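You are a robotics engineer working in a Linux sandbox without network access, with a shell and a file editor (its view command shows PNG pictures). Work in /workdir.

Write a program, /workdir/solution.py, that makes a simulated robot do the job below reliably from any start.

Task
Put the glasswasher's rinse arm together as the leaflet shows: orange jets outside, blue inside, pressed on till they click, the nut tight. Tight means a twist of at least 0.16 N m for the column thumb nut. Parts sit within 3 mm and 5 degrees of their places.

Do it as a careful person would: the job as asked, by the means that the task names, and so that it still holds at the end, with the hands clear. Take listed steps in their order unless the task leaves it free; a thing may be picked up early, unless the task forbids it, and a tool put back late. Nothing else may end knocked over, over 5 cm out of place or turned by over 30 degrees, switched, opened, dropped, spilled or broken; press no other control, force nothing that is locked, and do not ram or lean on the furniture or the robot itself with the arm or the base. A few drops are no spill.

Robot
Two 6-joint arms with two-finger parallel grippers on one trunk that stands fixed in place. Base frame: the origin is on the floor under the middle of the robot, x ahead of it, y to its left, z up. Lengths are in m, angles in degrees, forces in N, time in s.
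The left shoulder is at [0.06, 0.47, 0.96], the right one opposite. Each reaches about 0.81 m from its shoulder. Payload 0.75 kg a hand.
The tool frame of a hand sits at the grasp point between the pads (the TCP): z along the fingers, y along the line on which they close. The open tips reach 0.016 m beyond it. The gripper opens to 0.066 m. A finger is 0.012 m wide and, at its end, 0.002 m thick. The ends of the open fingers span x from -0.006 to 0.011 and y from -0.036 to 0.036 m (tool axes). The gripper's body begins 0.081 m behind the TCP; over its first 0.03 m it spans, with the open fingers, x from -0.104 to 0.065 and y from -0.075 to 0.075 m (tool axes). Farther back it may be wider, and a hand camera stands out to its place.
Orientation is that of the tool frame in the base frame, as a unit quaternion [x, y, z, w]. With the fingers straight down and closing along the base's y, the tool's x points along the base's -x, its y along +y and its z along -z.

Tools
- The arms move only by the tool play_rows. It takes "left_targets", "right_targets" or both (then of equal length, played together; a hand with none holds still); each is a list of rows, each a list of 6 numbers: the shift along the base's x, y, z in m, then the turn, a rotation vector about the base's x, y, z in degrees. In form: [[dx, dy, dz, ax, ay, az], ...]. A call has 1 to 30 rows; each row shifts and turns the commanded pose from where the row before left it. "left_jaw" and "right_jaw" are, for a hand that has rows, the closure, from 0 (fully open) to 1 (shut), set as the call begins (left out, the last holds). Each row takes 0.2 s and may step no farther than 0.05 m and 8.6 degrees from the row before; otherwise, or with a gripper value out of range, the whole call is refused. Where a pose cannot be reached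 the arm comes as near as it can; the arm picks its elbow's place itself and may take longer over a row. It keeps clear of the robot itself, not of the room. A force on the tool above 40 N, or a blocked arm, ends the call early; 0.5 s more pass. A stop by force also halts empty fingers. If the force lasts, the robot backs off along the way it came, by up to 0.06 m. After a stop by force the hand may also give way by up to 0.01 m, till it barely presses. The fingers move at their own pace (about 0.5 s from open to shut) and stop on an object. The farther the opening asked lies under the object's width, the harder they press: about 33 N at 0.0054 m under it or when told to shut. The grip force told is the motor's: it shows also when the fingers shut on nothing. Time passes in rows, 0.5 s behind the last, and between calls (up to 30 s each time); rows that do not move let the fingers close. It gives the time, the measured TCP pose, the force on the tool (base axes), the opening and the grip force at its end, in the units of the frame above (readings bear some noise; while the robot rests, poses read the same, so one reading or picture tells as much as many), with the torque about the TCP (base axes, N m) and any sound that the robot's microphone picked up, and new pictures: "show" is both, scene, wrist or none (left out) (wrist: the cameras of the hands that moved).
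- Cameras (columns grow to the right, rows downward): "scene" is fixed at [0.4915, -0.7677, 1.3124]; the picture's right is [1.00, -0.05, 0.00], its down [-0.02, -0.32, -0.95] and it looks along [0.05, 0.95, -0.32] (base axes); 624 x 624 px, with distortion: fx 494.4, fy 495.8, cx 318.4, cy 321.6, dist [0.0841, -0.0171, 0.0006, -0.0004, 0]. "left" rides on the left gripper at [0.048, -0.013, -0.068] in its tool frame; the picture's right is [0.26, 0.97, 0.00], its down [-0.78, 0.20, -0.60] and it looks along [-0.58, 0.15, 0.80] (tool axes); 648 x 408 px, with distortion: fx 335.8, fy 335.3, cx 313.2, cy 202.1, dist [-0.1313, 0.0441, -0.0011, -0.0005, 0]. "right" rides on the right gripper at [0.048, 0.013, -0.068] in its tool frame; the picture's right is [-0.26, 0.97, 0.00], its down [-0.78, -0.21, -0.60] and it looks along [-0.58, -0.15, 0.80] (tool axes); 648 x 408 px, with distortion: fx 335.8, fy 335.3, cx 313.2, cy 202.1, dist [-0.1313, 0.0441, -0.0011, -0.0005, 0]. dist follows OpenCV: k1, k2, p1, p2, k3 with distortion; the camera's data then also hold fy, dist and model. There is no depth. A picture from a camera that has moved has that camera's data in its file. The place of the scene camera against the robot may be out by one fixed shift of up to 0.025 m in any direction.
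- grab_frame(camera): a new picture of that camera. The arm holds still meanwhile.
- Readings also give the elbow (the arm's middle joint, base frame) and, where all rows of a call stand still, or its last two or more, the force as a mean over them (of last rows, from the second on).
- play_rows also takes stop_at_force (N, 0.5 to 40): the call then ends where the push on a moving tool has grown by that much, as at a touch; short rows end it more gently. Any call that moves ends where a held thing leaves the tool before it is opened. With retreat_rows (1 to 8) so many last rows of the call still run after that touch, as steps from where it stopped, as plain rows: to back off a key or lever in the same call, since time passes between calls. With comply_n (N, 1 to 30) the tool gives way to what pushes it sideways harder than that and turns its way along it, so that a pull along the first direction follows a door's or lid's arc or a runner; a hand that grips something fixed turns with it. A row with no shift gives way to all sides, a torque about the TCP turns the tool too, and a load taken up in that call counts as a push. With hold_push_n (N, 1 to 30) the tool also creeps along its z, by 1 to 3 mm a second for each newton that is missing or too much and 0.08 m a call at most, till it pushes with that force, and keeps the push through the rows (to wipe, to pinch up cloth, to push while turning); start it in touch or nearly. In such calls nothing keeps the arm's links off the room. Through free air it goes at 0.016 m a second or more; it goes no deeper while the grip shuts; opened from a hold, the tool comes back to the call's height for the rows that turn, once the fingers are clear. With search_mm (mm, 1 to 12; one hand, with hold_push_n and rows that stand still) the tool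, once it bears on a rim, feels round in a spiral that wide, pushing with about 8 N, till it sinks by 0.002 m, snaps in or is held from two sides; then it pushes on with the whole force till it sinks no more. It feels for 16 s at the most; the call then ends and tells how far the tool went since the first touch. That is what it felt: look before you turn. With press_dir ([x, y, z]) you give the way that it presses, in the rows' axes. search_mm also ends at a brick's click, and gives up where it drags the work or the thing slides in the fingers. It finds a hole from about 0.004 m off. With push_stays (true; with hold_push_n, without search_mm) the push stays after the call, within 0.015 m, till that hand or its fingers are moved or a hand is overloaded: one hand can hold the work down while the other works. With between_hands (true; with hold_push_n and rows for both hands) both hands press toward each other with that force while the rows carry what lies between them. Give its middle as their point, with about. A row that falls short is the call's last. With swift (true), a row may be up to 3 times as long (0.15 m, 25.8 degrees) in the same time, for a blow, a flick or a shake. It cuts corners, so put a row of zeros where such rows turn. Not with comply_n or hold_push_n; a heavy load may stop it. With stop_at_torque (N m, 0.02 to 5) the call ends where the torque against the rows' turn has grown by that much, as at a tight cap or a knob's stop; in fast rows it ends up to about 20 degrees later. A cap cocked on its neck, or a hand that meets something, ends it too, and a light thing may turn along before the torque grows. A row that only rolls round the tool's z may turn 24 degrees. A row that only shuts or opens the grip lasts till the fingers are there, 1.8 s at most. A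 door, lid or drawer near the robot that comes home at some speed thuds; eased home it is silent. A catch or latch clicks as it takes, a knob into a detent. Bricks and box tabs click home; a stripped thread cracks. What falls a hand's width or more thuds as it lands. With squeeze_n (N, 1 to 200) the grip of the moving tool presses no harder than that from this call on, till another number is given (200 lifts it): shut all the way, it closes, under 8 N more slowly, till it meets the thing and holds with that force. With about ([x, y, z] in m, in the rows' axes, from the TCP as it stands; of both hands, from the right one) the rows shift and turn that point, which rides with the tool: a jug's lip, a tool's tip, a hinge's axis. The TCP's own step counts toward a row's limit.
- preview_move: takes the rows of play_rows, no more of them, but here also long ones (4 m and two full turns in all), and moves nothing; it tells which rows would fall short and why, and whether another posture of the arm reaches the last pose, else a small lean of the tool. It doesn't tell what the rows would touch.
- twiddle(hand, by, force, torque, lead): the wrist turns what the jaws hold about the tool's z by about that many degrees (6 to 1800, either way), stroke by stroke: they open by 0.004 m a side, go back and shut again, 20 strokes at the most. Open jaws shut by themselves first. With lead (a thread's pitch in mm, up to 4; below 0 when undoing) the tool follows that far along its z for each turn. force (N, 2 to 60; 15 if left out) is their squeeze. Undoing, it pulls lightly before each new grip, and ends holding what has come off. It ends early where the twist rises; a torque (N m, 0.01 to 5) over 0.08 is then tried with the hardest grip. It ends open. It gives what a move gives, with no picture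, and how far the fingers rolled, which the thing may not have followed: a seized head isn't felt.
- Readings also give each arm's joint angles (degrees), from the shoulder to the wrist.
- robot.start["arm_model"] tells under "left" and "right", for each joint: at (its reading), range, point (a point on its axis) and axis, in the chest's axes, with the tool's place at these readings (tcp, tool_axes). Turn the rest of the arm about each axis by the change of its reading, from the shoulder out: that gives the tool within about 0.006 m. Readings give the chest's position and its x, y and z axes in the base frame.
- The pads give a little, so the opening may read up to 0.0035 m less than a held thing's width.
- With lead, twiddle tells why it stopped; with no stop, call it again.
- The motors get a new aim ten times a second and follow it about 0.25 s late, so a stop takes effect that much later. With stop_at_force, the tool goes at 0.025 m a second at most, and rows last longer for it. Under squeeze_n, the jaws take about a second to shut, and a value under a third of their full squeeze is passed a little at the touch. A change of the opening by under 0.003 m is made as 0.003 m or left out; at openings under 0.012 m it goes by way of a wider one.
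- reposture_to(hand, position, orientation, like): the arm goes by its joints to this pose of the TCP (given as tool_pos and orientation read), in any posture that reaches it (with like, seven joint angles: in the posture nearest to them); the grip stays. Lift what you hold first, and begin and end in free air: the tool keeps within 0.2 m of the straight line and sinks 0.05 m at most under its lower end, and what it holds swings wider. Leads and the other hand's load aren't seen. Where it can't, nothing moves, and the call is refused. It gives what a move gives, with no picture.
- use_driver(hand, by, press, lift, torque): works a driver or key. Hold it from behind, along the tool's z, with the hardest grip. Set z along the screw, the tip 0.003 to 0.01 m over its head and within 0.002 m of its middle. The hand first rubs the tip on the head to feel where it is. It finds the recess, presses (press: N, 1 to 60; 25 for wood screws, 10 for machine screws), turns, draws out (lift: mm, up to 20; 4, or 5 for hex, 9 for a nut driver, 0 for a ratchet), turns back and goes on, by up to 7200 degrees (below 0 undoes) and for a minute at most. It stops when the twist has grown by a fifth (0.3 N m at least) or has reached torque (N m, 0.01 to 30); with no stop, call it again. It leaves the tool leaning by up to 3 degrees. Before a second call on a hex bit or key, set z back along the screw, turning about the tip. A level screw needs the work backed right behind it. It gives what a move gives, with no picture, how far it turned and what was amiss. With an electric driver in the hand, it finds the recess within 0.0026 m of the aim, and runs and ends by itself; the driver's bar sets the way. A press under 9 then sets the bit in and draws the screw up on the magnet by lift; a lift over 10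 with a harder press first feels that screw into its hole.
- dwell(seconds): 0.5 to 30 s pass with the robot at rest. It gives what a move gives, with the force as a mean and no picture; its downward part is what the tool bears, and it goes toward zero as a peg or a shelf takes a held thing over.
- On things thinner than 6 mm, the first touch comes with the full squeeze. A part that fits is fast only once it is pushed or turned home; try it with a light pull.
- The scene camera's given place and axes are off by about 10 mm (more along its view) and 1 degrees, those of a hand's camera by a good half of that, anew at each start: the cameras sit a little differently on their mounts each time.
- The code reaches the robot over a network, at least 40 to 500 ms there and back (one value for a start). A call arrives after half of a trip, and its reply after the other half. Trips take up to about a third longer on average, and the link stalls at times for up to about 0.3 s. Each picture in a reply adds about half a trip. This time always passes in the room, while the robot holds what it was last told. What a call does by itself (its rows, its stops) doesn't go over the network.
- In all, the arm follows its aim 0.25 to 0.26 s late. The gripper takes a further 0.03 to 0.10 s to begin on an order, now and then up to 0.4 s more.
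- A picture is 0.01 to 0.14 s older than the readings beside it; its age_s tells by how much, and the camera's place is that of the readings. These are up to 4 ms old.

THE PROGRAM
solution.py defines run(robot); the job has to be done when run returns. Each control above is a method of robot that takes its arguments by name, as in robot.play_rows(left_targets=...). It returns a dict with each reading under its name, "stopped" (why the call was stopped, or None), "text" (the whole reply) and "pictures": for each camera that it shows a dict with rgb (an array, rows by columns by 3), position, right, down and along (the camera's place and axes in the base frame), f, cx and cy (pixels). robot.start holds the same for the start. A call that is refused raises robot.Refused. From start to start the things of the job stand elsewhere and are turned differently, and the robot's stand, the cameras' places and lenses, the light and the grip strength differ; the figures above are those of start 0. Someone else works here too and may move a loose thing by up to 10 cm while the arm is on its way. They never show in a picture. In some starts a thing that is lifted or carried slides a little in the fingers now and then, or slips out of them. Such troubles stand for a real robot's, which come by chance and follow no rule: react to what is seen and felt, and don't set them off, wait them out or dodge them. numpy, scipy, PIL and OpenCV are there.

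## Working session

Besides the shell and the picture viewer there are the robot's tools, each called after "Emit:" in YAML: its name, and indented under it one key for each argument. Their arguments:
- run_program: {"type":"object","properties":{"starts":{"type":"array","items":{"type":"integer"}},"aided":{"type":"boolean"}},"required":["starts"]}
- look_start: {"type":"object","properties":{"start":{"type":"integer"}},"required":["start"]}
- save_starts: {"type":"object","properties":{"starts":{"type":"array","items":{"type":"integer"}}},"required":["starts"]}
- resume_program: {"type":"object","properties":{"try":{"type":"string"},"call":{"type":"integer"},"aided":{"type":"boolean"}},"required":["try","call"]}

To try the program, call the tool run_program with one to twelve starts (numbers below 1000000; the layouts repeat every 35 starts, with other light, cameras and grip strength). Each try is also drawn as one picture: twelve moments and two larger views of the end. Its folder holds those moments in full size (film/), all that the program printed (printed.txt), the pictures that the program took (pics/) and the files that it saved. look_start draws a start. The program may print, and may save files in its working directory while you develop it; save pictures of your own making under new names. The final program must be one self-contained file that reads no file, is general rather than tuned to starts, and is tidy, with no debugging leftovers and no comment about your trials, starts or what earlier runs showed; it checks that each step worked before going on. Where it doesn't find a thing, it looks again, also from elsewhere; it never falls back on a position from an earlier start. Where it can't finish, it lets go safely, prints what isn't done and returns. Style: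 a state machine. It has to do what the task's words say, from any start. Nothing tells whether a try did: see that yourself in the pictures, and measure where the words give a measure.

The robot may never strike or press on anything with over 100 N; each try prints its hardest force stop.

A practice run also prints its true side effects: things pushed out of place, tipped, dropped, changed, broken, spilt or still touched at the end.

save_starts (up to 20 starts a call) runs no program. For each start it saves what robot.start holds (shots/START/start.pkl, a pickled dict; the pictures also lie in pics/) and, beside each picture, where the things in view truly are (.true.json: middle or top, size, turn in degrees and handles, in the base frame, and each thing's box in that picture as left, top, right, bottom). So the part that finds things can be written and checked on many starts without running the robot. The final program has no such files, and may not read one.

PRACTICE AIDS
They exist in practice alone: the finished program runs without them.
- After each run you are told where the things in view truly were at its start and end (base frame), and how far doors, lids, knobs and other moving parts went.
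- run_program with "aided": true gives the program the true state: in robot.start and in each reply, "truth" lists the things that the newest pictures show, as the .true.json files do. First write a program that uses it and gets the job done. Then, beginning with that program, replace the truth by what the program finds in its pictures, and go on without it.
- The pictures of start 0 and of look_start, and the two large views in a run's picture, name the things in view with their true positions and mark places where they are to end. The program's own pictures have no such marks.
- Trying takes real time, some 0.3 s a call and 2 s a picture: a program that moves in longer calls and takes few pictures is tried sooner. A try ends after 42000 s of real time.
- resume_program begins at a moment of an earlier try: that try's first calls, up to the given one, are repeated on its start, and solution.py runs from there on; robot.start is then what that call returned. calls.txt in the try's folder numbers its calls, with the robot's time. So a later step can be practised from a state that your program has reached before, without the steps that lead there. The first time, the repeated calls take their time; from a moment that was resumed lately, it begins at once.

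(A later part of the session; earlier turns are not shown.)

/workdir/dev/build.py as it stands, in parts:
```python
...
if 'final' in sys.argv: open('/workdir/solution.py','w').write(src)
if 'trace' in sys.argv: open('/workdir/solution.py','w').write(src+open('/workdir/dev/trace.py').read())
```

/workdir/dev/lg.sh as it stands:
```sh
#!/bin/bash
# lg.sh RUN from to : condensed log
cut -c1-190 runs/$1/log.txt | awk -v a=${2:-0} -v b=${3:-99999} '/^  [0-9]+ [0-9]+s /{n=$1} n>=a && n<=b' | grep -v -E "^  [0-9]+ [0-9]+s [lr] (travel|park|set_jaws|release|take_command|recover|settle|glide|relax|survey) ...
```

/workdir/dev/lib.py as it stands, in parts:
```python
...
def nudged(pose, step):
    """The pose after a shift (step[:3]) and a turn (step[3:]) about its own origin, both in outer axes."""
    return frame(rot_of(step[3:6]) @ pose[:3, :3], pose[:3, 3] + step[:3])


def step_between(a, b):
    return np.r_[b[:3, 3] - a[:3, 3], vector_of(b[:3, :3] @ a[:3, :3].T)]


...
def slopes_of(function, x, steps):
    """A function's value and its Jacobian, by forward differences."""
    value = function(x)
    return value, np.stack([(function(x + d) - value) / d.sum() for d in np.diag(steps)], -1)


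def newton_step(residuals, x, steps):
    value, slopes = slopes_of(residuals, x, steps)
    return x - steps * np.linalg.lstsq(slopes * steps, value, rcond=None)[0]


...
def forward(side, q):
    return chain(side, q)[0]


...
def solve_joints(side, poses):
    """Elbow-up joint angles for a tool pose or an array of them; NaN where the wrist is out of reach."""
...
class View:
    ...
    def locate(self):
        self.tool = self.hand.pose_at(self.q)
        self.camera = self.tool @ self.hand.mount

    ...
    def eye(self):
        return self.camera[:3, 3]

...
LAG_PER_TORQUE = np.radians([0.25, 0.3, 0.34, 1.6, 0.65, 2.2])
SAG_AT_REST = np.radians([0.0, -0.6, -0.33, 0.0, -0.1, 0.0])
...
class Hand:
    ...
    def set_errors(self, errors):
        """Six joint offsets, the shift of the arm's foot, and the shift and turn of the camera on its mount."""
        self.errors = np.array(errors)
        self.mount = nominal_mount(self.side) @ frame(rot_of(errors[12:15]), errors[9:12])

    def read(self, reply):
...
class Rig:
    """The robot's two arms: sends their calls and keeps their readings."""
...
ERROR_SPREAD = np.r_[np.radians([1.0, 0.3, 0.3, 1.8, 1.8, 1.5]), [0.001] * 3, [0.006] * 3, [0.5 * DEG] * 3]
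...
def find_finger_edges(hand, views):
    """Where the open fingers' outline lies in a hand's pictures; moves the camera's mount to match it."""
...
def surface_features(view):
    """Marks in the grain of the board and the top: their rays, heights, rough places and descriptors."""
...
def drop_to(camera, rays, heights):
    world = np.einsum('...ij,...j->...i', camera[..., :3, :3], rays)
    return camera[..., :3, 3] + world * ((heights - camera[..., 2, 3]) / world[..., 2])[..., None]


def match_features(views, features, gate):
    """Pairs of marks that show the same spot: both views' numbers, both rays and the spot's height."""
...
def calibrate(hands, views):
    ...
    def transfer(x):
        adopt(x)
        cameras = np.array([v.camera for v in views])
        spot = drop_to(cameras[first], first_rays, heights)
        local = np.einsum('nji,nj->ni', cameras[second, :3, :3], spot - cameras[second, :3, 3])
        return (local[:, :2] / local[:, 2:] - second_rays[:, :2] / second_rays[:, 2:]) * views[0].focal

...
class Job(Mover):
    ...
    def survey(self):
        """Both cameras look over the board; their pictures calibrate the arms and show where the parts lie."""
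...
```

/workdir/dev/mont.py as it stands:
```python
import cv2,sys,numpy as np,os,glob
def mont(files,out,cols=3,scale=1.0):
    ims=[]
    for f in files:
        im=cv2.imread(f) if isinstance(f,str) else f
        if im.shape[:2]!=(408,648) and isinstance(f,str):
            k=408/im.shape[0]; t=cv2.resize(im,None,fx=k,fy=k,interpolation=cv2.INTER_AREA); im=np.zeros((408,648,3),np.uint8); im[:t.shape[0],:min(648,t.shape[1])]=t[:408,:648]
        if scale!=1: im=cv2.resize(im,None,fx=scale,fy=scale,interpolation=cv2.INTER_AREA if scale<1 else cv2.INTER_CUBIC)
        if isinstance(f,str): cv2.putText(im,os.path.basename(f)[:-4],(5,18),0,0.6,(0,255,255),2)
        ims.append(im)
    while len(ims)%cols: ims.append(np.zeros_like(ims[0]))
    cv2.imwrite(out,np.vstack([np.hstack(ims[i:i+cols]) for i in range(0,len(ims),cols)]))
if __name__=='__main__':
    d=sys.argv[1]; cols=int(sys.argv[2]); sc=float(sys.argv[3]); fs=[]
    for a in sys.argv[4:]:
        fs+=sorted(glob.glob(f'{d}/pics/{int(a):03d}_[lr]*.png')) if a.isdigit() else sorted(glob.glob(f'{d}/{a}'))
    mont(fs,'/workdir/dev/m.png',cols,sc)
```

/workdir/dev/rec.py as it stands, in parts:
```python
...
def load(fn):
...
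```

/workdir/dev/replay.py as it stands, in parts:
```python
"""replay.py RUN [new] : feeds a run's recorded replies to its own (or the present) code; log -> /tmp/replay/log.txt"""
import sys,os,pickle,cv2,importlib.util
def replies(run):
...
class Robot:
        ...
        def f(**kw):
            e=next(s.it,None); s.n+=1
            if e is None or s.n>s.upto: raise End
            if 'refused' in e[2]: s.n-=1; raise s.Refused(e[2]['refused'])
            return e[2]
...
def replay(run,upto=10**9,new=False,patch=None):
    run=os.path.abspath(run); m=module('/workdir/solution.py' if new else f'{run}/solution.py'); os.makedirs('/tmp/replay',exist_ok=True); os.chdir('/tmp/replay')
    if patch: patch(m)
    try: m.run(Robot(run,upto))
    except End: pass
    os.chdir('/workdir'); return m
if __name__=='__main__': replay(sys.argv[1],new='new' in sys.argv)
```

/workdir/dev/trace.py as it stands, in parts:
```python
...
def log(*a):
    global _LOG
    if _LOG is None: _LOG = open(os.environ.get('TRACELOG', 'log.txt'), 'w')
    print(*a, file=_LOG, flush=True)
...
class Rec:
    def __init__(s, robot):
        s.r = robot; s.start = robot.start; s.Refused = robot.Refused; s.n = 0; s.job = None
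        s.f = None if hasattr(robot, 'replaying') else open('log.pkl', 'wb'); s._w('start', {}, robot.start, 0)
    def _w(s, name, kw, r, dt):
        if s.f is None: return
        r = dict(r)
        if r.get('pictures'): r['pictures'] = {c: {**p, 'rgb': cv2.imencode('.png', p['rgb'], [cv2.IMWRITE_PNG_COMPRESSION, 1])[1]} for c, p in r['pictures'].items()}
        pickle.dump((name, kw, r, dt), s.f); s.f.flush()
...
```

View /workdir/dev/m.png

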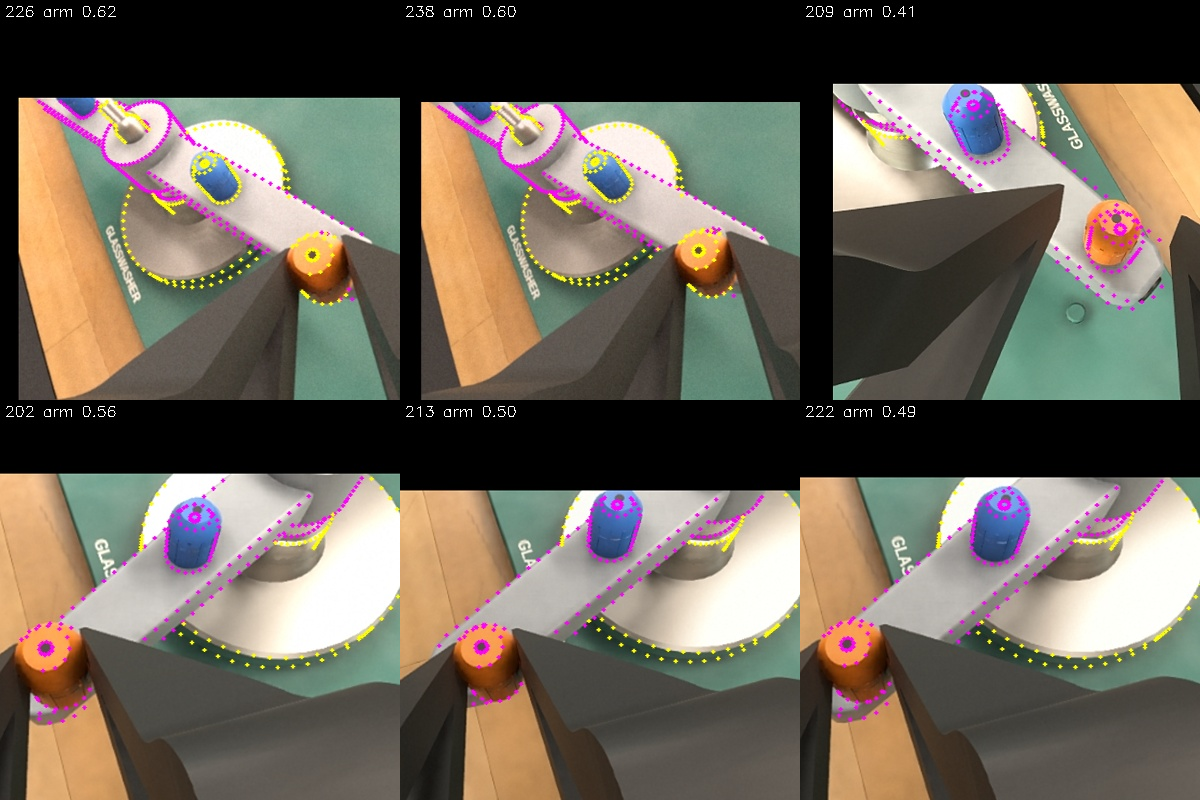

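```bash
cd /workdir; cat > dev/servo.py <<'EOF'
import sys,pickle,numpy as np
sys.path.insert(0,'dev')
from replay import replay
def collect(run):
    rec=[]
    def patch(m):
        m.shot=lambda *a,**k: None
        old=m.Rig.play
        def play(self,commands,openings=None,rest=0,look=False,**o):
            b={h:(h.command.copy(),h.q.copy(),h.torques.copy()) for h in commands}
            who=[f.f_code.co_name for f in (sys._getframe(i) for i in range(1,5))]
            r=old(self,commands,openings,rest,look,**o)
            for h in commands:
                rec.append(dict(n=self.robot.n,side=h.side,who=who,c0=b[h][0],q0=b[h][1],t0=b[h][2],c1=h.command.copy(),q1=h.q.copy(),t1=h.torques.copy(),path=np.array(commands[h]),rest=rest,load=h.load and h.load.part.name,ok=r,middle=h.middle.copy()))
            return r
        m.Rig.play=play
    m=replay(run,patch=patch); pickle.dump(rec,open(f'{run}/servo.pk','wb'))
if __name__=='__main__':
    for r in sys.argv[1:]: collect('/workdir/runs/'+r)
EOF
(python dev/servo.py 020_start5 >/dev/null & python dev/servo.py 020_start35 >/dev/null; wait; python dev/servo.py 020_start3 > /dev/null); python - <<'EOF'
import pickle,numpy as np
np.set_printoptions(precision=2,suppress=True,linewidth=200)
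L=np.array([0.25,0.3,0.34,1.6,0.65,2.2])
R=pickle.load(open('/workdir/runs/020_start5/servo.pk','rb'))
for r in R:
    if 135<=r['n']<=141 or 162<=r['n']<=177 or 103<=r['n']<=110:
        d=np.degrees
        print(r['n'],[w for w in r['who'] if w not in('follow','send','new','play')][0][:6].ljust(6),'dc',d(r['c1']-r['c0'])[:5],'dq',d(r['q1']-r['q0'])[:5],'lag',d(r['c1']-r['q1'])[:5],'jit',(d(r['c1']-r['q1'])+L*r['t1'])[:5])
EOF
```

```text
Traceback (most recent call last):
  File "/workdir/dev/servo.py", line 19, in <module>
    for r in sys.argv[1:]: collect('/workdir/runs/'+r)
                           ~~~~~~~^^^^^^^^^^^^^^^^^^^^
  File "/workdir/dev/servo.py", line 17, in collect
    m=replay(run,patch=patch); pickle.dump(rec,open(f'{run}/servo.pk','wb'))
  File "/workdir/dev/replay.py", line 27, in replay
    try: m.run(Robot(run,upto))
               ~~~~~^^^^^^^^^^
  File "/workdir/dev/replay.py", line 14, in __init__
    def __init__(s,run,upto=10**9): s.it=replies(run); s.start=next(s.it)[2]; s.n=0; s.upto=upto
                                                               ~~~~^^^^^^
  File "/workdir/dev/replay.py", line 4, in replies
    f=open(f'{run}/log.pkl','rb')
FileNotFoundError: [Errno 2] No such file or directory: '/workdir/runs/020_start35/log.pkl'
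Traceback (most recent call last):
  File "/workdir/dev/servo.py", line 19, in <module>
    for r in sys.argv[1:]: collect('/workdir/runs/'+r)
                           ~~~~~~~^^^^^^^^^^^^^^^^^^^^
  File "/workdir/dev/servo.py", line 17, in collect
    m=replay(run,patch=patch); pickle.dump(rec,open(f'{run}/servo.pk','wb'))
  File "/workdir/dev/replay.py", line 27, in replay
    try: m.run(Robot(run,upto))
               ~~~~~^^^^^^^^^^
  File "/workdir/dev/replay.py", line 14, in __init__
    def __init__(s,run,upto=10**9): s.it=replies(run); s.start=next(s.it)[2]; s.n=0; s.upto=upto
                                                               ~~~~^^^^^^
  File "/workdir/dev/replay.py", line 4, in replies
    f=open(f'{run}/log.pkl','rb')
FileNotFoundError: [Errno 2] No such file or directory: '/workdir/runs/020_start5/log.pkl'
Traceback (most recent call last):
  File "/workdir/dev/servo.py", line 19, in <module>
    for r in sys.argv[1:]: collect('/workdir/runs/'+r)
                           ~~~~~~~^^^^^^^^^^^^^^^^^^^^
  File "/workdir/dev/servo.py", line 17, in collect
    m=replay(run,patch=patch); pickle.dump(rec,open(f'{run}/servo.pk','wb'))
  File "/workdir/dev/replay.py", line 27, in replay
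    try: m.run(Robot(run,upto))
               ~~~~~^^^^^^^^^^
  File "/workdir/dev/replay.py", line 14, in __init__
    def __init__(s,run,upto=10**9): s.it=replies(run); s.start=next(s.it)[2]; s.n=0; s.upto=upto
                                                               ~~~~^^^^^^
  File "/workdir/dev/replay.py", line 4, in replies
    f=open(f'{run}/log.pkl','rb')
FileNotFoundError: [Errno 2] No such file or directory: '/workdir/runs/020_start3/log.pkl'
Traceback (most recent call last):
  File "<stdin>", line 4, in <module>
FileNotFoundError: [Errno 2] No such file or directory: '/workdir/runs/020_start5/servo.pk'
```

```bash
cd /workdir; for d in runs/020_*; do echo $d; ls -la $d | head -14; ls $d/pics | wc -l; ls $d/fit | wc -l; du -sh $d; done; head -c 900 runs/020_start5/calls.txt; tail -3 runs/020_start5/printed.txt; ls runs/020_start5/pics | tail -3
```

```text
runs/020_start3
total 1424
drwxr-xr-x  5 agent agent    4096 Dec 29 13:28 .
drwxr-xr-x 68 agent agent    4096 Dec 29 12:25 ..
-rw-r--r--  1 agent agent   17490 Jan  1  1970 calls.txt
drwxr-xr-x  2 agent agent    4096 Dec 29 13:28 film
-rw-r--r--  1 agent agent 1090827 Jan  1  1970 film.png
drwxr-xr-x  2 agent agent   20480 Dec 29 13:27 fit
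-rw-r--r--  1 agent agent  155474 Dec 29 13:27 log.txt
drwxr-xr-x  2 agent agent   20480 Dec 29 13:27 pics
-rw-r--r--  1 agent agent     672 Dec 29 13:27 printed.txt
-rw-r--r--  1 agent agent  118974 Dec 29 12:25 solution.py
560
474
101M	runs/020_start3
runs/020_start35
total 1344
drwxr-xr-x  5 agent agent    4096 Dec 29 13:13 .
drwxr-xr-x 68 agent agent    4096 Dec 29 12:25 ..
-rw-r--r--  1 agent agent    8269 Jan  1  1970 calls.txt
drwxr-xr-x  2 agent agent    4096 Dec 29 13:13 film
-rw-r--r--  1 agent agent 1154997 Jan  1  1970 film.png
drwxr-xr-x  2 agent agent    4096 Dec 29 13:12 fit
-rw-r--r--  1 agent agent   45392 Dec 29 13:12 log.txt
drwxr-xr-x  2 agent agent   12288 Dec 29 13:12 pics
-rw-r--r--  1 agent agent     418 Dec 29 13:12 printed.txt
-rw-r--r--  1 agent agent  118974 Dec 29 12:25 solution.py
354
99
72M	runs/020_start35
runs/020_start5
total 1336
drwxr-xr-x  5 agent agent    4096 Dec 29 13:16 .
drwxr-xr-x 68 agent agent    4096 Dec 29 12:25 ..
-rw-r--r--  1 agent agent   11786 Jan  1  1970 calls.txt
drwxr-xr-x  2 agent agent    4096 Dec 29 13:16 film
-rw-r--r--  1 agent agent 1134565 Jan  1  1970 film.png
drwxr-xr-x  2 agent agent    4096 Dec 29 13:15 fit
-rw-r--r--  1 agent agent   61088 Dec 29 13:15 log.txt
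drwxr-xr-x  2 agent agent   12288 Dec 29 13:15 pics
-rw-r--r--  1 agent agent     388 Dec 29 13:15 printed.txt
-rw-r--r--  1 agent agent  118974 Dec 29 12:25 solution.py
216
114
47M	runs/020_start5
runs/020_start8
total 1304
drwxr-xr-x  5 agent agent    4096 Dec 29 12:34 .
drwxr-xr-x 68 agent agent    4096 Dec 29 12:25 ..
-rw-r--r--  1 agent agent    2083 Jan  1  1970 calls.txt
drwxr-xr-x  2 agent agent    4096 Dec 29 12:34 film
-rw-r--r--  1 agent agent 1170917 Jan  1  1970 film.png
drwxr-xr-x  2 agent agent    4096 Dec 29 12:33 fit
-rw-r--r--  1 agent agent   11308 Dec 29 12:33 log.txt
drwxr-xr-x  2 agent agent    4096 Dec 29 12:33 pics
-rw-r--r--  1 agent agent     428 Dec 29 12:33 printed.txt
-rw-r--r--  1 agent agent  118974 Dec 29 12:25 solution.py
70
16
18M	runs/020_start8
1 0.9 s reposture_to
2 1.9 s reposture_to
3 5.4 s play_rows
4 8.2 s play_rows
5 10.9 s play_rows
6 15.3 s play_rows
7 17.8 s play_rows
8 21.9 s play_rows
9 24.9 s play_rows
10 28.2 s play_rows
11 60.5 s play_rows
12 62.9 s play_rows
13 65.3 s play_rows
14 67.3 s play_rows
15 68.5 s play_rows
16 69.7 s play_rows
17 71.3 s play_rows
18 72.7 s play_rows
19 74.3 s play_rows
20 75.3 s reposture_to
21 78.2 s play_rows
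22 80.5 s play_rows
23 82.3 s play_rows
24 83.5 s play_rows
25 85.1 s play_rows
26 86.5 s play_rows
27 88.2 s play_rows
28 89.2 s reposture_to
29 91.0 s play_rows
30 93.2 s play_rows
31 95.0 s play_rows
32 96.2 s play_rows
33 97.4 s play_rows
34 98.6 s play_rows
35 100.2 s play_rows
36 102.1 s play_rows
37 103.7 s play_rows
38 104.7 s reposture_to
39 108.0 s play_rows
40 112.1 s play_rows
41 114.2 s play_rows
42 116.0 s play_rows
43 117.3 s play_rows
44 118.5 s play_rows
45 119.8Setback: the orange jet would not go over its spigot.
Setback: the orange jet would not go over its spigot.
The rinse arm is put together.
591_left.png
592_left.json
592_left.png
```

```bash
cd /workdir; ls -la runs/018_start2 runs/016_start3 runs/005_start0 | grep -v "^d" | head -30; find runs -name "*.pkl" -size +1k -printf "%s %p\n" | sort -n | tail -3; cat runs/020_start5/pics/591_left.json | head -c 700; ls runs/020_start5/pics | head -8; cat dev/rec.py | head -30
```

```text
runs/005_start0:
total 25020
-rw-r--r--  1 agent agent     1326 Jan  1  1970 calls.txt
-rw-r--r--  1 agent agent  1143564 Jan  1  1970 film.png
-rw-r--r--  1 agent agent 24433533 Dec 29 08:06 log.pkl
-rw-r--r--  1 agent agent     8459 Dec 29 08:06 printed.txt
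-rw-r--r--  1 agent agent     2236 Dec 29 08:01 solution.py

runs/018_start2:
total 7564
-rw-r--r--  1 agent agent     149 Jan  1  1970 calls.txt
-rw-r--r--  1 agent agent  884631 Jan  1  1970 film.png
-rw-r--r--  1 agent agent 6834762 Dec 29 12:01 log.pkl
-rw-r--r--  1 agent agent       0 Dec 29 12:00 printed.txt
-rw-r--r--  1 agent agent     260 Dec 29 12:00 solution.py
25340346 runs/012_start11/log.pkl
27814691 runs/005_start5/log.pkl
27874937 runs/005_start17/log.pkl
{"position": [0.4624, 0.1152, 1.1177], "right": [0.6902, -0.7233, 0.0221], "down": [-0.5995, -0.5543, 0.5774], "along": [-0.4054, -0.4118, -0.8162], "f": 335.8, "cx": 313.2, "cy": 202.1, "fy": 335.3, "dist": [-0.1313, 0.0441, -0.0011, -0.0005, 0], "model": "radial", "age_s": 0.083}000_left.json
000_left.png
000_right.json
000_right.png
000_scene.json
000_scene.png
003_left.json
003_left.png
import pickle,time,numpy as np
class Rec:
    def __init__(s,robot,fn='log.pkl'):
        s.r=robot; s.start=robot.start; s.Refused=robot.Refused; s.f=open(fn,'wb'); s.n=0; s._w('start',{},robot.start,0)
    def _w(s,name,kw,r,dt):
        import cv2
        r=dict(r)
        if r.get('pictures'):
            r['pictures']={c:{**p,'rgb':cv2.imencode('.png',p['rgb'])[1]} for c,p in r['pictures'].items()}
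        pickle.dump((name,kw,r,dt),s.f); s.f.flush()
    def __getattr__(s,name):
        def f(**kw):
            t=time.time(); r=getattr(s.r,name)(**kw); s.n+=1; s._w(name,kw,r,time.time()-t); return r
        return f
def load(fn):
    import cv2
    out=[]; f=open(fn,'rb')
    while 1:
        try: e=pickle.load(f)
        except EOFError: break
        for p in (e[2].get('pictures') or {}).values(): p['rgb']=cv2.imdecode(p['rgb'],1)
        out.append(e)
    return outls: cannot access 'runs/016_start3': No such file or directory
```

```bash
cd /workdir; python - <<'EOF'
import re
s=open('dev/trace.py').read()
s=s.replace("None if hasattr(robot, 'replaying') else","None if getattr(robot, 'replaying', None) is True else")
s=s.replace("""{c: {**p, 'rgb': cv2.imencode('.png', p['rgb'], [cv2.IMWRITE_PNG_COMPRESSION, 1])[1]} for""","""{c: {**p, 'rgb': None} for""")
open('dev/trace.py','w').write(s)
s=open('dev/replay.py').read()
s=s.replace("""    f=open(f'{run}/log.pkl','rb')
""","""    f=open(f'{run}/log.pkl','rb'); pics={c:iter(sorted(glob.glob(f'{run}/pics/*_{c}.png'),key=lambda p:int(os.path.basename(p).split('_')[0]))) for c in ('left','right','scene')}
""").replace("""        for p in (e[2].get('pictures') or {}).values(): p['rgb']=cv2.imdecode(p['rgb'],1)
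""","""        for c,p in (e[2].get('pictures') or {}).items(): p['file']=next(pics[c]); p['rgb']=cv2.imread(p['file'])[:,:,::-1].copy()
""").replace("import sys,os,","import glob,sys,os,")
open('dev/replay.py','w').write(s)
EOF
find runs -name log.pkl -printf "%p\n" | sort | grep -v -E "018|019" | tr '\n' ' '; cat > /tmp/j.py <<'EOF'
import sys,pickle,numpy as np
sys.path.insert(0,'/workdir/dev')
import lib
from lib import *
np.set_printoptions(precision=2,suppress=True,linewidth=200)
def ent(fn):
    f=open(fn,'rb')
    while 1:
        try: yield pickle.load(f)
        except EOFError: return
class R: pass
E=list(ent(sys.argv[1])); r=R(); r.start=E[0][2]; rig=Rig(r)
side=sys.argv[2]; h=rig.hands[side]; prev=None
for i,(name,kw,rep,dt) in enumerate(E):
    if side+'_tool_pos' not in rep: continue
    h.read(rep); c=h.q+SAG_AT_REST-LAG_PER_TORQUE*h.torques
    rows=np.array(kw.get(side+'_targets',np.zeros((0,6))))
    if prev is not None and len(rows) and not rep.get('stopped') and int(sys.argv[3])<=i<=int(sys.argv[4]):
        T=forward(side,prev[0])
        for w in rows: T=nudged(T,np.r_[w[:3],np.radians(w[3:])])
        want=solve_joints(side,T)
        print(i,len(rows),'dc',np.degrees(want-prev[0]),'err',np.degrees(c-want),'dq',np.degrees(h.q-prev[1])[:5],'pose',step_between(T,forward(side,c))*np.r_[[1e3]*3,[57.3]*3])
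    prev=(c,h.q.copy())
EOF
python /tmp/j.py runs/012_start11/log.pkl left 20 50
```

```text
runs/005_start0/log.pkl runs/005_start17/log.pkl runs/005_start5/log.pkl runs/006_start3/log.pkl runs/006_start5/log.pkl runs/007_start3/log.pkl runs/008_start3/log.pkl runs/009_start3/log.pkl runs/010_start3/log.pkl runs/011_start11/log.pkl runs/011_start3/log.pkl runs/011_start38/log.pkl runs/011_start46/log.pkl runs/011_start73/log.pkl runs/012_start11/log.pkl runs/012_start3/log.pkl runs/012_start38/log.pkl runs/012_start46/log.pkl runs/012_start73/log.pkl runs/013_start3/log.pkl runs/014_start108/log.pkl runs/014_start143/log.pkl runs/014_start178/log.pkl runs/014_start3/log.pkl runs/014_start38/log.pkl runs/014_start73/log.pkl runs/015_start11/log.pkl runs/016_start11/log.pkl runs/017_start15/log.pkl runs/017_start21/log.pkl runs/017_start27/log.pkl runs/017_start32/log.pkl runs/017_start35/log.pkl runs/017_start47/log.pkl runs/017_start54/log.pkl runs/017_start61/log.pkl runs/017_start64/log.pkl runs/017_start69/log.pkl runs/017_start71/log.pkl runs/017_start8/log.pkl 20 2 dc [-0.07  0.11 -0.11 -0.03  0.25 -0.2 ] err [ 0.02  0.2   0.15 -0.02 -0.05 -0.04] dq [-0.13 -0.06  0.16  0.19  0.22] pose [ 0.09  0.03 -2.5   0.2   0.21  0.06]
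21 2 dc [ 0.05  0.17 -0.25 -0.21  0.05 -0.06] err [-0.01  0.15 -0.07  0.23  0.16 -0.25] dq [ 0.03 -0.   -0.04 -0.08  0.18] pose [ 0.5   0.59 -0.9   0.3   0.01  0.26]
22 7 dc [-0.    1.09  3.45 -0.09 -3.72  0.55] err [-0.01  0.04 -0.09 -0.12  0.22 -0.22] dq [-0.05  0.06  2.7  -0.21 -3.09] pose [-0.63 -0.    0.01  0.03  0.24  0.22]
23 2 dc [ 0.07  0.09  0.16  0.07 -0.09 -0.1 ] err [ 0.01 -0.22 -0.04 -0.03 -0.15  0.06] dq [ 0.01  0.05  0.24  0.   -0.21] pose [ 0.24 -0.35  2.2  -0.32 -0.26 -0.06]
24 2 dc [ 0.06  0.05 -0.05  0.07  0.1  -0.1 ] err [-0.14 -0.16  0.27 -0.12 -0.3   0.29] dq [-0.02  0.02  0.27  0.   -0.21] pose [-1.29 -1.05 -0.08 -0.19 -0.07 -0.44]
25 2 dc [ 0.08  0.03 -0.29  0.07  0.29 -0.19] err [-0.04  0.45 -0.32  0.33  0.55 -0.05] dq [ 0.02  0.15 -0.01  0.1   0.42] pose [ 0.36  0.72 -2.29  0.72  0.22  0.  ]
26 2 dc [ 0.06 -0.11 -0.29 -0.02 -0.09 -0.03] err [ 0.04 -0.33  0.4  -0.27 -0.51 -0.15] dq [ 0.05  0.09 -0.19  0.01 -0.18] pose [-0.42 -0.37  0.79 -0.53 -0.07  0.19]
27 13 dc [ 0.    1.05  8.66  0.28 -9.46 -0.24] err [-0.02  0.06 -0.04  0.04  0.22  0.33] dq [ 0.05  0.69  8.16  0.09 -9.22] pose [-0.4   0.4  -0.4   0.25  0.1  -0.35]
28 1 dc [-0. -0.  0.  0.  0. -0.] err [-0.05 -0.15 -0.06  0.19 -0.04 -0.04] dq [-0.03  0.01  0.04  0.08 -0.07] pose [ 0.43 -0.12  1.67 -0.06 -0.31 -0.04]
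29 3 dc [ 0.  0. -0.  0.  0. -0.] err [-0.    0.   -0.05  0.04  0.39 -0.27] dq [ 0.02  0.06  0.09  0.12 -0.01] pose [-0.65  0.9   0.06  0.24  0.22  0.27]
30 8 dc [ -0.    -2.27 -10.47  -0.27  11.22   0.83] err [-0.08  0.25 -0.21 -0.4  -0.11 -0.27] dq [ 0.04 -0.84 -9.88 -0.3  11.11] pose [-0.59 -2.41 -0.83 -0.35  0.28  0.16]
31 3 dc [ 0. -0.  0.  0.  0.  0.] err [ 0.2  -0.27  0.38  0.15 -0.51  0.08] dq [ 0.   -0.18  0.    0.02 -0.1 ] pose [ 1.71  1.37  0.36 -0.18 -0.38  0.12]
32 9 dc [ 37.03   4.14 -11.46 -22.27  14.89  93.47] err [ 0.21  0.36 -0.4   0.05  0.34 -0.15] dq [ 37.34   3.   -11.59 -22.04  14.86] pose [ 1.14  1.8  -1.01  0.12  0.32  0.23]
33 5 dc [ 0.64  8.64  2.06  0.02 -9.42  4.18] err [-0.31 -0.46  0.35  0.33 -0.45  0.05] dq [ 0.23  8.26  1.88 -0.05 -9.47] pose [-0.55 -1.59  1.87  0.23 -0.6  -0.19]
34 1 dc [-0.69  1.1   2.14  2.31 -3.09 -0.45] err [ 0.26  0.32 -0.18 -0.32  0.45  0.39] dq [-0.24  1.3   1.62  1.95 -2.69] pose [-0.29  1.29 -1.58 -0.23  0.49 -0.24]
35 3 dc [-0.    0.94  4.84 -0.7  -5.5   2.13] err [-0.03 -0.22  0.35  0.12 -0.22 -0.1 ] dq [-0.14  0.85  5.2  -0.18 -5.72] pose [-0.63  0.28 -0.    0.12 -0.06  0.12]
36 5 dc [ 0. -0.  0.  0.  0.  0.] err [-0.02  0.33 -0.05  0.01  0.31  0.07] dq [ 0.02  0.04  0.11 -0.2  -0.05] pose [-1.05 -0.01 -2.76  0.1   0.54 -0.19]
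37 7 dc [-0.43 -7.06 -0.48  0.66  5.6  -2.66] err [ 0.08  0.02 -0.59  0.04 -0.11 -0.08] dq [-0.3  -5.06 -0.21  0.57  5.47] pose [ 2.66  0.39  2.94 -0.08 -0.63  0.2 ]
38 9 dc [ -1.52 -13.6    7.    -0.35   6.26  -3.56] err [ 0.03  0.06 -0.1  -0.24 -0.1  -0.16] dq [ -1.61 -13.74   6.05  -0.21   6.28] pose [ 0.62 -0.73  0.36 -0.27 -0.02  0.2 ]
39 8 dc [-33.48  -0.91   2.13  15.31 -16.81 -71.04] err [-0.18  0.1  -0.08  0.32  0.22  0.18] dq [-33.66  -0.95   2.24  15.14 -16.33] pose [-0.59 -0.12 -0.7   0.43 -0.11 -0.35]
40 2 dc [ 0.34  1.26  2.89  0.01 -2.97  0.5 ] err [-0.05 -0.34  0.24 -0.15  0.   -0.51] dq [ 0.11  0.01  2.9   0.18 -2.98] pose [-1.59  0.31  1.38 -0.25  0.18  0.43]
41 7 dc [ 0.    0.18  2.7  -0.54 -2.92  0.16] err [-0.04  0.08 -0.09  0.06 -0.12  0.18] dq [ 0.05 -0.01  2.8  -0.38 -3.02] pose [ 0.5  -0.67  0.01 -0.03 -0.18 -0.2 ]
42 2 dc [ 0.    0.38 -0.17  0.11  0.14 -0.22] err [-0.15 -0.07  0.03  0.02  0.04 -0.02] dq [-0.04  0.21 -0.01  0.    0.03] pose [-1.11 -0.54  0.34  0.02 -0.01 -0.14]
43 2 dc [ 0.04  0.19 -0.15  0.11  0.11  0.04] err [ 0.04  0.08  0.19 -0.2  -0.23  0.09] dq [ 0.05  0.17 -0.02 -0.03 -0.02] pose [-0.11 -0.31 -1.57 -0.09  0.15 -0.01]
44 10 dc [-0.    0.5   6.01 -0.01 -7.02  0.47] err [ 0.17  0.23 -0.37 -0.13  0.56  0.07] dq [ 0.05  0.69  5.33 -0.12 -6.39] pose [ 0.63  0.77 -0.23  0.22  0.37  0.09]
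45 2 dc [-0.05  0.34  0.32  0.09 -0.29 -0.22] err [-0.29 -0.23  0.18  0.49 -0.19 -0.04] dq [-0.03  0.22  0.51  0.26 -0.48] pose [-0.91 -0.37  0.9   0.17 -0.5  -0.33]
46 1 dc [ 0. -0.  0.  0.  0.  0.] err [ 0.17  0.03  0.09  0.01 -0.08 -0.16] dq [-0.03 -0.01  0.08  0.08 -0.1 ] pose [ 1.    1.09 -0.8   0.02  0.07  0.32]
47 3 dc [ 0.  0.  0. -0. -0.  0.] err [ 0.09  0.02 -0.16 -0.48  0.07 -0.06] dq [-0.    0.03  0.01 -0.2   0.01] pose [-0.17 -0.87  0.85 -0.38  0.31  0.22]
48 7 dc [  0.    -2.85 -10.62   0.18  11.26  -1.06] err [-0.09  0.27 -0.06  0.49 -0.   -0.06] dq [ 0.03 -1.35 -9.99  0.31 10.92] pose [ 1.11  0.13 -2.09  0.48 -0.18 -0.  ]
49 9 dc [ 24.82 -19.26  22.88   2.68  15.31 -10.12] err [-0.18 -0.57 -0.32  0.1   0.25  0.  ] dq [ 24.66 -19.88  21.69   2.77  15.57] pose [-0.94 -0.37  4.94 -0.15 -0.64 -0.19]
50 10 dc [  0.03   4.09  12.78  -0.4  -15.72   0.35] err [ 0.13  0.15  0.06 -0.09 -0.1   0.35] dq [  0.15   3.07  12.75  -0.36 -15.41] pose [ 0.26  0.39 -1.15 -0.04  0.13 -0.18]
```

```bash
cd /workdir; dev/lg.sh 020_start35 0 300 | grep -E "lowered|SETB|snap|^== verify|inplace|arm (T|F)|calib|False" | cut -c1-125 | head -64
```

```text
calib (1.2929223453885736, 1020) [-0.4 -0.3 0.4 0.5 -0.2 -0.1 -0.0 -1.4 -0.8 0.4 -1.0 -3.7 -0.2 0.1 0.2] [0.3 0.3 -0.3 -1.9 1
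     find rinse arm True [609.6 357.5 912.6] t0.0 h92 s0.82 c0.79   TRUE [611 361 927] y-87 t1
     lowered [-0.2 -0.0 0.7] of [54.4 46.4 38.4 30.4 22.4 14.4 6.4 -1.0]
== verify white ring t=97 cpu=42
     inplace white ring True d [-0.1 0.1 0.8] s0.82 n72 c0.92   TRUE [453 127 954] y-108 t0
     find rinse arm True [610.0 357.1 912.1] t0.0 h92 s0.76 c0.92   TRUE [611 361 927] y-87 t1
     lowered [0.2 -0.1 0.3] of [42.7 34.7 26.7 18.7 10.7 -1.0]
== verify rinse arm t=138 cpu=48
     arm True [451.0 124.9 957.7] t1.0 y165.0 slope-0.6 s0.69 n225   TRUE [453 128 973] y-14 t0   TRUE [453 128 960] y-112 t0
     arm True [450.7 124.2 958.7] t1.2 y165.1 slope-0.5 s0.70 n253   TRUE [453 128 973] y-14 t0   TRUE [453 128 960] y-112 t0
     lowered [-0.5 -0.5 0.4] of [6.3 2.3 -1.7 -5.7 -9.7]
  77 172s l press     r3 [381.9 132.6 988.2] F[4 -8 24] w14.5  snap 
== verify blue jet t=178 cpu=50
     arm True [451.3 124.9 958.1] t1.2 y165.2 slope-0.7 s0.65 n231   TRUE [453 128 973] y-14 t0   TRUE [453 128 960] y-112 t0
     inplace blue jet True d [0.1 -0.2 0.3] s0.72 n62 c0.98   TRUE [390 144 988] y-135 t0
     lowered [0.5 -0.5 -0.6] of [3.0 -1.5]
     arm True [450.7 125.6 958.3] t0.9 y165.4 slope-0.5 s0.68 n131   TRUE [453 128 973] y-14 t0   TRUE [453 128 960] y-112 t0
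     lowered [0.6 -1.7 0.3] of [6.3 2.3 -1.7 -5.7 -9.7]
  124 262s l press     r3 [511.2 116.6 989.2] F[-7 2 17] w14.5  snap 
== verify blue jet t=268 cpu=54
     arm True [452.5 126.3 958.1] t1.3 y162.4 slope0.9 s0.55 n130   TRUE [453 128 973] y-17 t0   TRUE [453 128 960] y-112 t0
     inplace blue jet True d [-1.7 0.5 1.7] s0.82 n61 c0.99   TRUE [516 109 988] y122 t0
     arm True [450.9 125.8 958.5] t0.2 y163.4 slope-0.1 s0.54 n102   TRUE [453 128 973] y-17 t0   TRUE [453 128 960] y-112 t0
     lowered [-1.1 -1.8 -3.6] of [6.3 2.3 -1.7 -5.7 -9.7 -13.7]
  146 304s l press     r3 [319.4 159.4 985.1] F[0 -3 21] w14.5  snap 
== verify orange jet t=310 cpu=56
     arm True [451.6 125.4 958.4] t1.4 y163.5 slope-1.3 s0.50 n163   TRUE [454 128 973] y-16 t0   TRUE [453 128 960] y-112 t0
     inplace orange jet True d [0.3 0.1 2.3] s0.77 n61 c0.87   TRUE [334 163 988] y176 t0
     lowered [2.5 1.0 0.5] of [3.0 -1.5]
     arm True [450.4 121.0 958.2] t0.5 y165.1 slope0.4 s0.55 n15   TRUE [454 128 973] y-16 t0   TRUE [453 128 960] y-112 t0
     lowered [-0.2 -1.0 -1.6] of [6.3 2.3 -1.7 -5.7 -9.7]
  189 388s l press     r3 [568.8 98.1 983.7] F[-8 3 18] w14.5  snap 
== verify orange jet t=394 cpu=61
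     arm False [451.7 129.5 958.2] t0.4 y157.0 slope0.4 s0.29 n66   TRUE [453 128 973] y-18 t0   TRUE [453 128 960] y-112 t0
     arm False [448.7 125.6 958.2] t0.8 y161.0 slope0.6 s0.36 n63   TRUE [453 128 973] y-18 t0   TRUE [453 128 960] y-112 t0
     arm False [446.1 126.8 958.3] t0.2 y162.0 slope-0.2 s0.43 n107   TRUE [453 128 973] y-18 t0   TRUE [453 128 960] y-112 t
!! SETBACK the orange jet is not on its seat
     find orange jet False [571.6 93.0 922.0] t0.0 h0 s0.00 c0.00   TRUE [571 89 988] y88 t0
     find orange jet False [571.6 93.0 922.0] t0.0 h0 s0.00 c0.00   TRUE [571 89 988] y88 t0
     find orange jet False
     find orange jet False
     find orange jet False
     find orange jet False
     find orange jet False
     find orange jet False [348.3 336.8 911.1] t151.9 h-58 s0.53 c0.79   TRUE [334 168 988] y174 t0
     find orange jet False [348.3 336.8 911.1] t151.9 h-58 s0.53 c0.79   TRUE [334 168 988] y174 t0
     find orange jet False [348.3 336.8 911.1] t151.9 h-58 s0.53 c0.79   TRUE [334 168 988] y174 t0
     find orange jet False
     find orange jet False
     find orange jet False
     find orange jet False
     find orange jet False
!! SETBACK the orange jet is nowhere to be seen
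     find orange jet False [594.3 490.8 908.3] t90.0 h103 s0.55 c0.22   TRUE [514 108 988] y120 t0
     find orange jet False
     find orange jet False
     find orange jet False
     find orange jet False
     find orange jet False [461.6 487.7 908.8] t90.0 h173 s0.52 c0.05   TRUE [334 168 988] y174 t0
     find orange jet False [349.3 337.9 910.0] t0.0 h0 s0.52 c0.79   TRUE [334 168 988] y174 t0
     find orange jet False [349.3 337.9 910.0] t0.0 h0 s0.52 c0.79   TRUE [334 168 988] y174 t0
     find orange jet False
     find orange jet False [641.1 251.5 922.9] t155.8 h-155 s0.58 c0.93   TRUE [571 89 988] y88 t0
!! SETBACK the orange jet is nowhere to be seen
```

```bash
cd /workdir; ls runs/020_start35/pics | grep png | sed -n 20,50p | tr '\n' ' '; ls runs/020_start35/fit | sed -n 8,24p | tr '\n' ' '
```

```text
017_left.png 018_left.png 020_left.png 026_left.png 027_left.png 046_left.png 047_left.png 048_left.png 058_left.png 059_left.png 074_left.png 075_left.png 077_left.png 084_left.png 085_left.png 101_left.png 104_right.png 105_right.png 114_right.png 115_right.png 121_right.png 124_left.png 125_left.png 136_left.png 137_left.png 155_left.png 157_left.png 159_left.png 164_left.png 165_left.png 179_left.png 036_find.jpg 037_near.jpg 045_held.jpg 046_col.jpg 046_held.jpg 058_arm.jpg 059_find.jpg 060_near.jpg 066_held.jpg 067_arm.jpg 067_held.jpg 081_arm.jpg 081_placejet0.065.jpg 083_find.jpg 084_near.jpg 092_held.jpg 093_held.jpg 
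```

```bash
cd /workdir; python dev/mont.py runs/020_start35 2 1 74 85 155 179
```

```text
(no output)
```

View /workdir/dev/m.png

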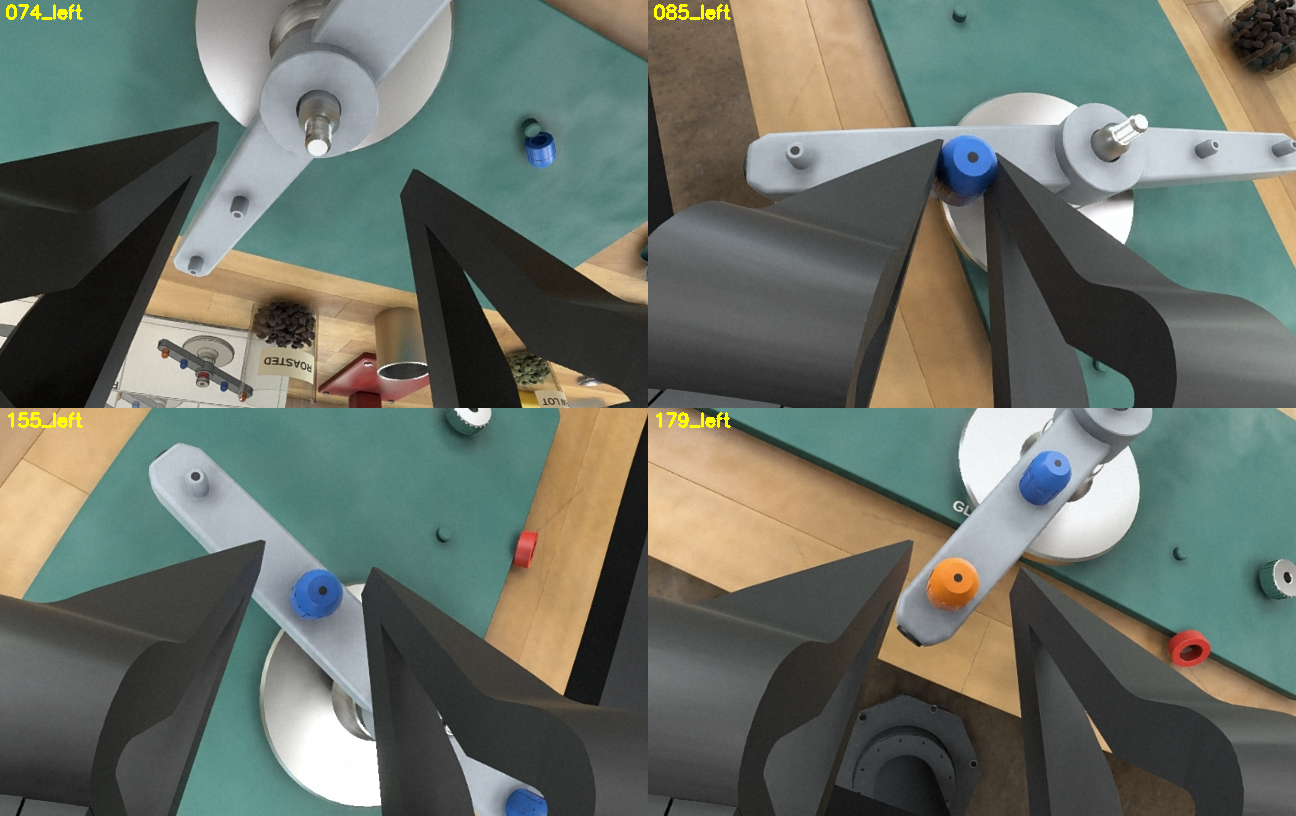

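```bash
cd /workdir; python - <<'EOF'
import json,glob
for s in (0,1,2,3,5,8,20,35,36):
    for f in sorted(glob.glob(f'shots/{s}/pics/000_[lr]*.json')):
        if 'true' in f: continue
        j=json.load(open(f)); print(s,f.split('_')[-1][:1],j['f'],j['fy'],j['cx'],j['cy'],j['dist'][:2],end=' | ')
    print()
EOF
cat dev/ds.py | head -30
```

```text
0 l 335.8 335.3 313.2 202.1 [-0.1313, 0.0441] | 0 r 335.8 335.3 313.2 202.1 [-0.1313, 0.0441] | 
1 l 335.8 335.3 313.2 202.1 [-0.1313, 0.0441] | 1 r 335.8 335.3 313.2 202.1 [-0.1313, 0.0441] | 
2 l 335.8 335.3 313.2 202.1 [-0.1313, 0.0441] | 2 r 335.8 335.3 313.2 202.1 [-0.1313, 0.0441] | 
3 l 335.8 335.3 313.2 202.1 [-0.1313, 0.0441] | 3 r 335.8 335.3 313.2 202.1 [-0.1313, 0.0441] | 
5 l 335.8 335.3 313.2 202.1 [-0.1313, 0.0441] | 5 r 335.8 335.3 313.2 202.1 [-0.1313, 0.0441] | 
8 l 335.8 335.3 313.2 202.1 [-0.1313, 0.0441] | 8 r 335.8 335.3 313.2 202.1 [-0.1313, 0.0441] | 
20 l 335.8 335.3 313.2 202.1 [-0.1313, 0.0441] | 20 r 335.8 335.3 313.2 202.1 [-0.1313, 0.0441] | 
35 l 335.8 335.3 313.2 202.1 [-0.1313, 0.0441] | 35 r 335.8 335.3 313.2 202.1 [-0.1313, 0.0441] | 
36 l 335.8 335.3 313.2 202.1 [-0.1313, 0.0441] | 36 r 335.8 335.3 313.2 202.1 [-0.1313, 0.0441] | 
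"""datasets: calibrated surveys"""
from ov import *
class R: pass
def raw(run,n=8):
    L=load(f'{run}/log.pkl'); r=R(); r.start=L[0][2]; rig=Rig(r); H=list(rig.hands.values()); V=[]
    for name,kw,rep,dt in L[1:]:
        if len(V)>=2*n: break
        if rep.get('pictures') and len(rep['pictures'])>=2:
            for h in H: h.read(rep); v=View(h,rep['pictures'][h.side]); v.truth=rep.get('truth'); V.append(v)
    return rig,H,V,L
def survey(s):
    d=pickle.load(open(f'/workdir/data/s{s}.pkl','rb')); rig,H,V,L=raw(d['run'])
    for h,e in zip(H,d['errors']): h.set_errors(e)
    for v in V: v.locate()
    return rig,H,V,L
def starts(): return sorted(int(f.split('/s')[-1][:-4]) for f in glob.glob('/workdir/data/s*.pkl'))
def truth_of(V):
    T={}
    for v in V:
        for t in v.truth or []:
            J=T.setdefault(t['name'],[])
            if 'centre' in t: J[:]=[j for j in J if np.linalg.norm(np.subtract(j['centre'],t['centre']))>0.012]+[t]
    return T
if __name__=='__main__':
    for run in sys.argv[1:]:
        s=int(run.split('start')[-1])
        if os.path.exists(f'/workdir/data/s{s}.pkl'): continue
        try:
            if load(f'{run}/log.pkl')[0][2]['clock']>0: continue
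            rig,H,V,L=raw(run)
```

```bash
cd /workdir; git init -q 2>/dev/null; printf 'runs/\ndata/\nshots/\nck/\npics/\nstart0/\n*.png\n__pycache__/\n' > .gitignore; git add -A >/dev/null 2>&1; git -c user.name=a -c user.email=a@b commit -qm "first whole program" ; cat > /tmp/foc.py <<'EOF'
import sys; sys.path.insert(0,'/workdir/dev')
from ds import *
import lib
np.set_printoptions(precision=2,suppress=True,linewidth=200)
for s in map(int,sys.argv[1:]):
    rig,H,V,L=survey(s); F=[surface_features(v) for v in V]
    fm=[]
    for h in H:
        e=h.errors.copy(); fm.append(find_finger_edges(h,[v for v in V if v.hand is h])); h.set_errors(e)
    a,b,ra,rb,hs=match_features(V,F,0.006); side=np.array([H.index(v.hand) for v in V]); ra=ra/ra[:,2:]; rb=rb/rb[:,2:]
    def tr(x):
        for k,h in enumerate(H): h.set_errors(x[15*k:15*k+15]+x[30]*np.eye(15)[8])
        for v in V: v.locate()
        C=np.array([v.camera for v in V]); f=x[31:33]; k1=x[33:35]
        def fix(r,i): return np.c_[r[:,:2]*(1-f[side[i]]-k1[side[i]]*(r[:,:2]**2).sum(1))[:,None],r[:,2]]
        sp=drop_to(C[a],fix(ra,a),hs); l=np.einsum('nji,nj->ni',C[b,:3,:3],sp-C[b,:3,3])
        return (l[:,:2]/l[:,2:]-fix(rb,b)[:,:2])*335
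    spread=np.r_[ERROR_SPREAD,ERROR_SPREAD,0.01,0.02,0.02,0.02,0.02]; x=np.r_[H[0].errors,H[1].errors,0,0,0,0,0]; z=(x[8]+x[23])/2; x[[8,23]]-=z; x[30]=z
    def res(x): return np.r_[(tr(x)*w[:,None]).ravel(),np.concatenate([m(x[15*k+9:15*k+15])/0.5 for k,m in enumerate(fm)]),x/spread]
    m0=np.median(np.linalg.norm(tr(x),axis=1))
    for it in range(3):
        w=1/np.hypot(1,np.linalg.norm(tr(x),axis=1))/1.2; x=newton_step(res,x,spread/1000)
    J=slopes_of(res,x,spread/1000)[1]; sd=np.sqrt(np.diag(np.linalg.inv(J.T@J)))
    print(s,len(a),'f%',x[31:33]*100,'k1%',x[33:]*100,'sd',sd[31:]*100,'misfit',round(m0,3),round(np.median(np.linalg.norm(tr(x),axis=1)),3),'z',round(z*1e3,1),round(x[30]*1e3,1),flush=True)
EOF
(python /tmp/foc.py 3 5 8 35 & python /tmp/foc.py 6 2 4 7; wait) 2>&1 | tail -12
```

```text
3 4259 f% [0.21 0.12] k1% [-0.02  0.13] sd [0.04 0.04 0.07 0.06] misfit 0.937 0.913 z 0.0 0.3
6 2796 f% [0.11 0.15] k1% [0.05 0.11] sd [0.07 0.05 0.12 0.07] misfit 1.034 1.025 z -0.7 -0.2
2 3045 f% [0.06 0.03] k1% [ 0.36 -0.1 ] sd [0.06 0.05 0.1  0.07] misfit 0.963 0.953 z 0.5 0.6
5 2018 f% [ 0.1  -0.12] k1% [0.16 0.14] sd [0.06 0.1  0.08 0.13] misfit 1.27 1.25 z -1.5 -1.5
4 1633 f% [ 0.09 -0.23] k1% [0.1  0.39] sd [0.06 0.09 0.08 0.13] misfit 1.312 1.264 z 0.3 0.3
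8 1348 f% [ 0.16 -0.07] k1% [-0.13  0.42] sd [0.09 0.07 0.12 0.14] misfit 1.31 1.273 z -0.1 0.0
7 1261 f% [-0.04  0.02] k1% [0.15 0.06] sd [0.08 0.11 0.11 0.17] misfit 1.51 1.471 z 0.7 1.4
35 1957 f% [0.14 0.05] k1% [0.09 0.09] sd [0.06 0.07 0.09 0.1 ] misfit 1.298 1.299 z -0.5 -1.0bash: git: command not found
```

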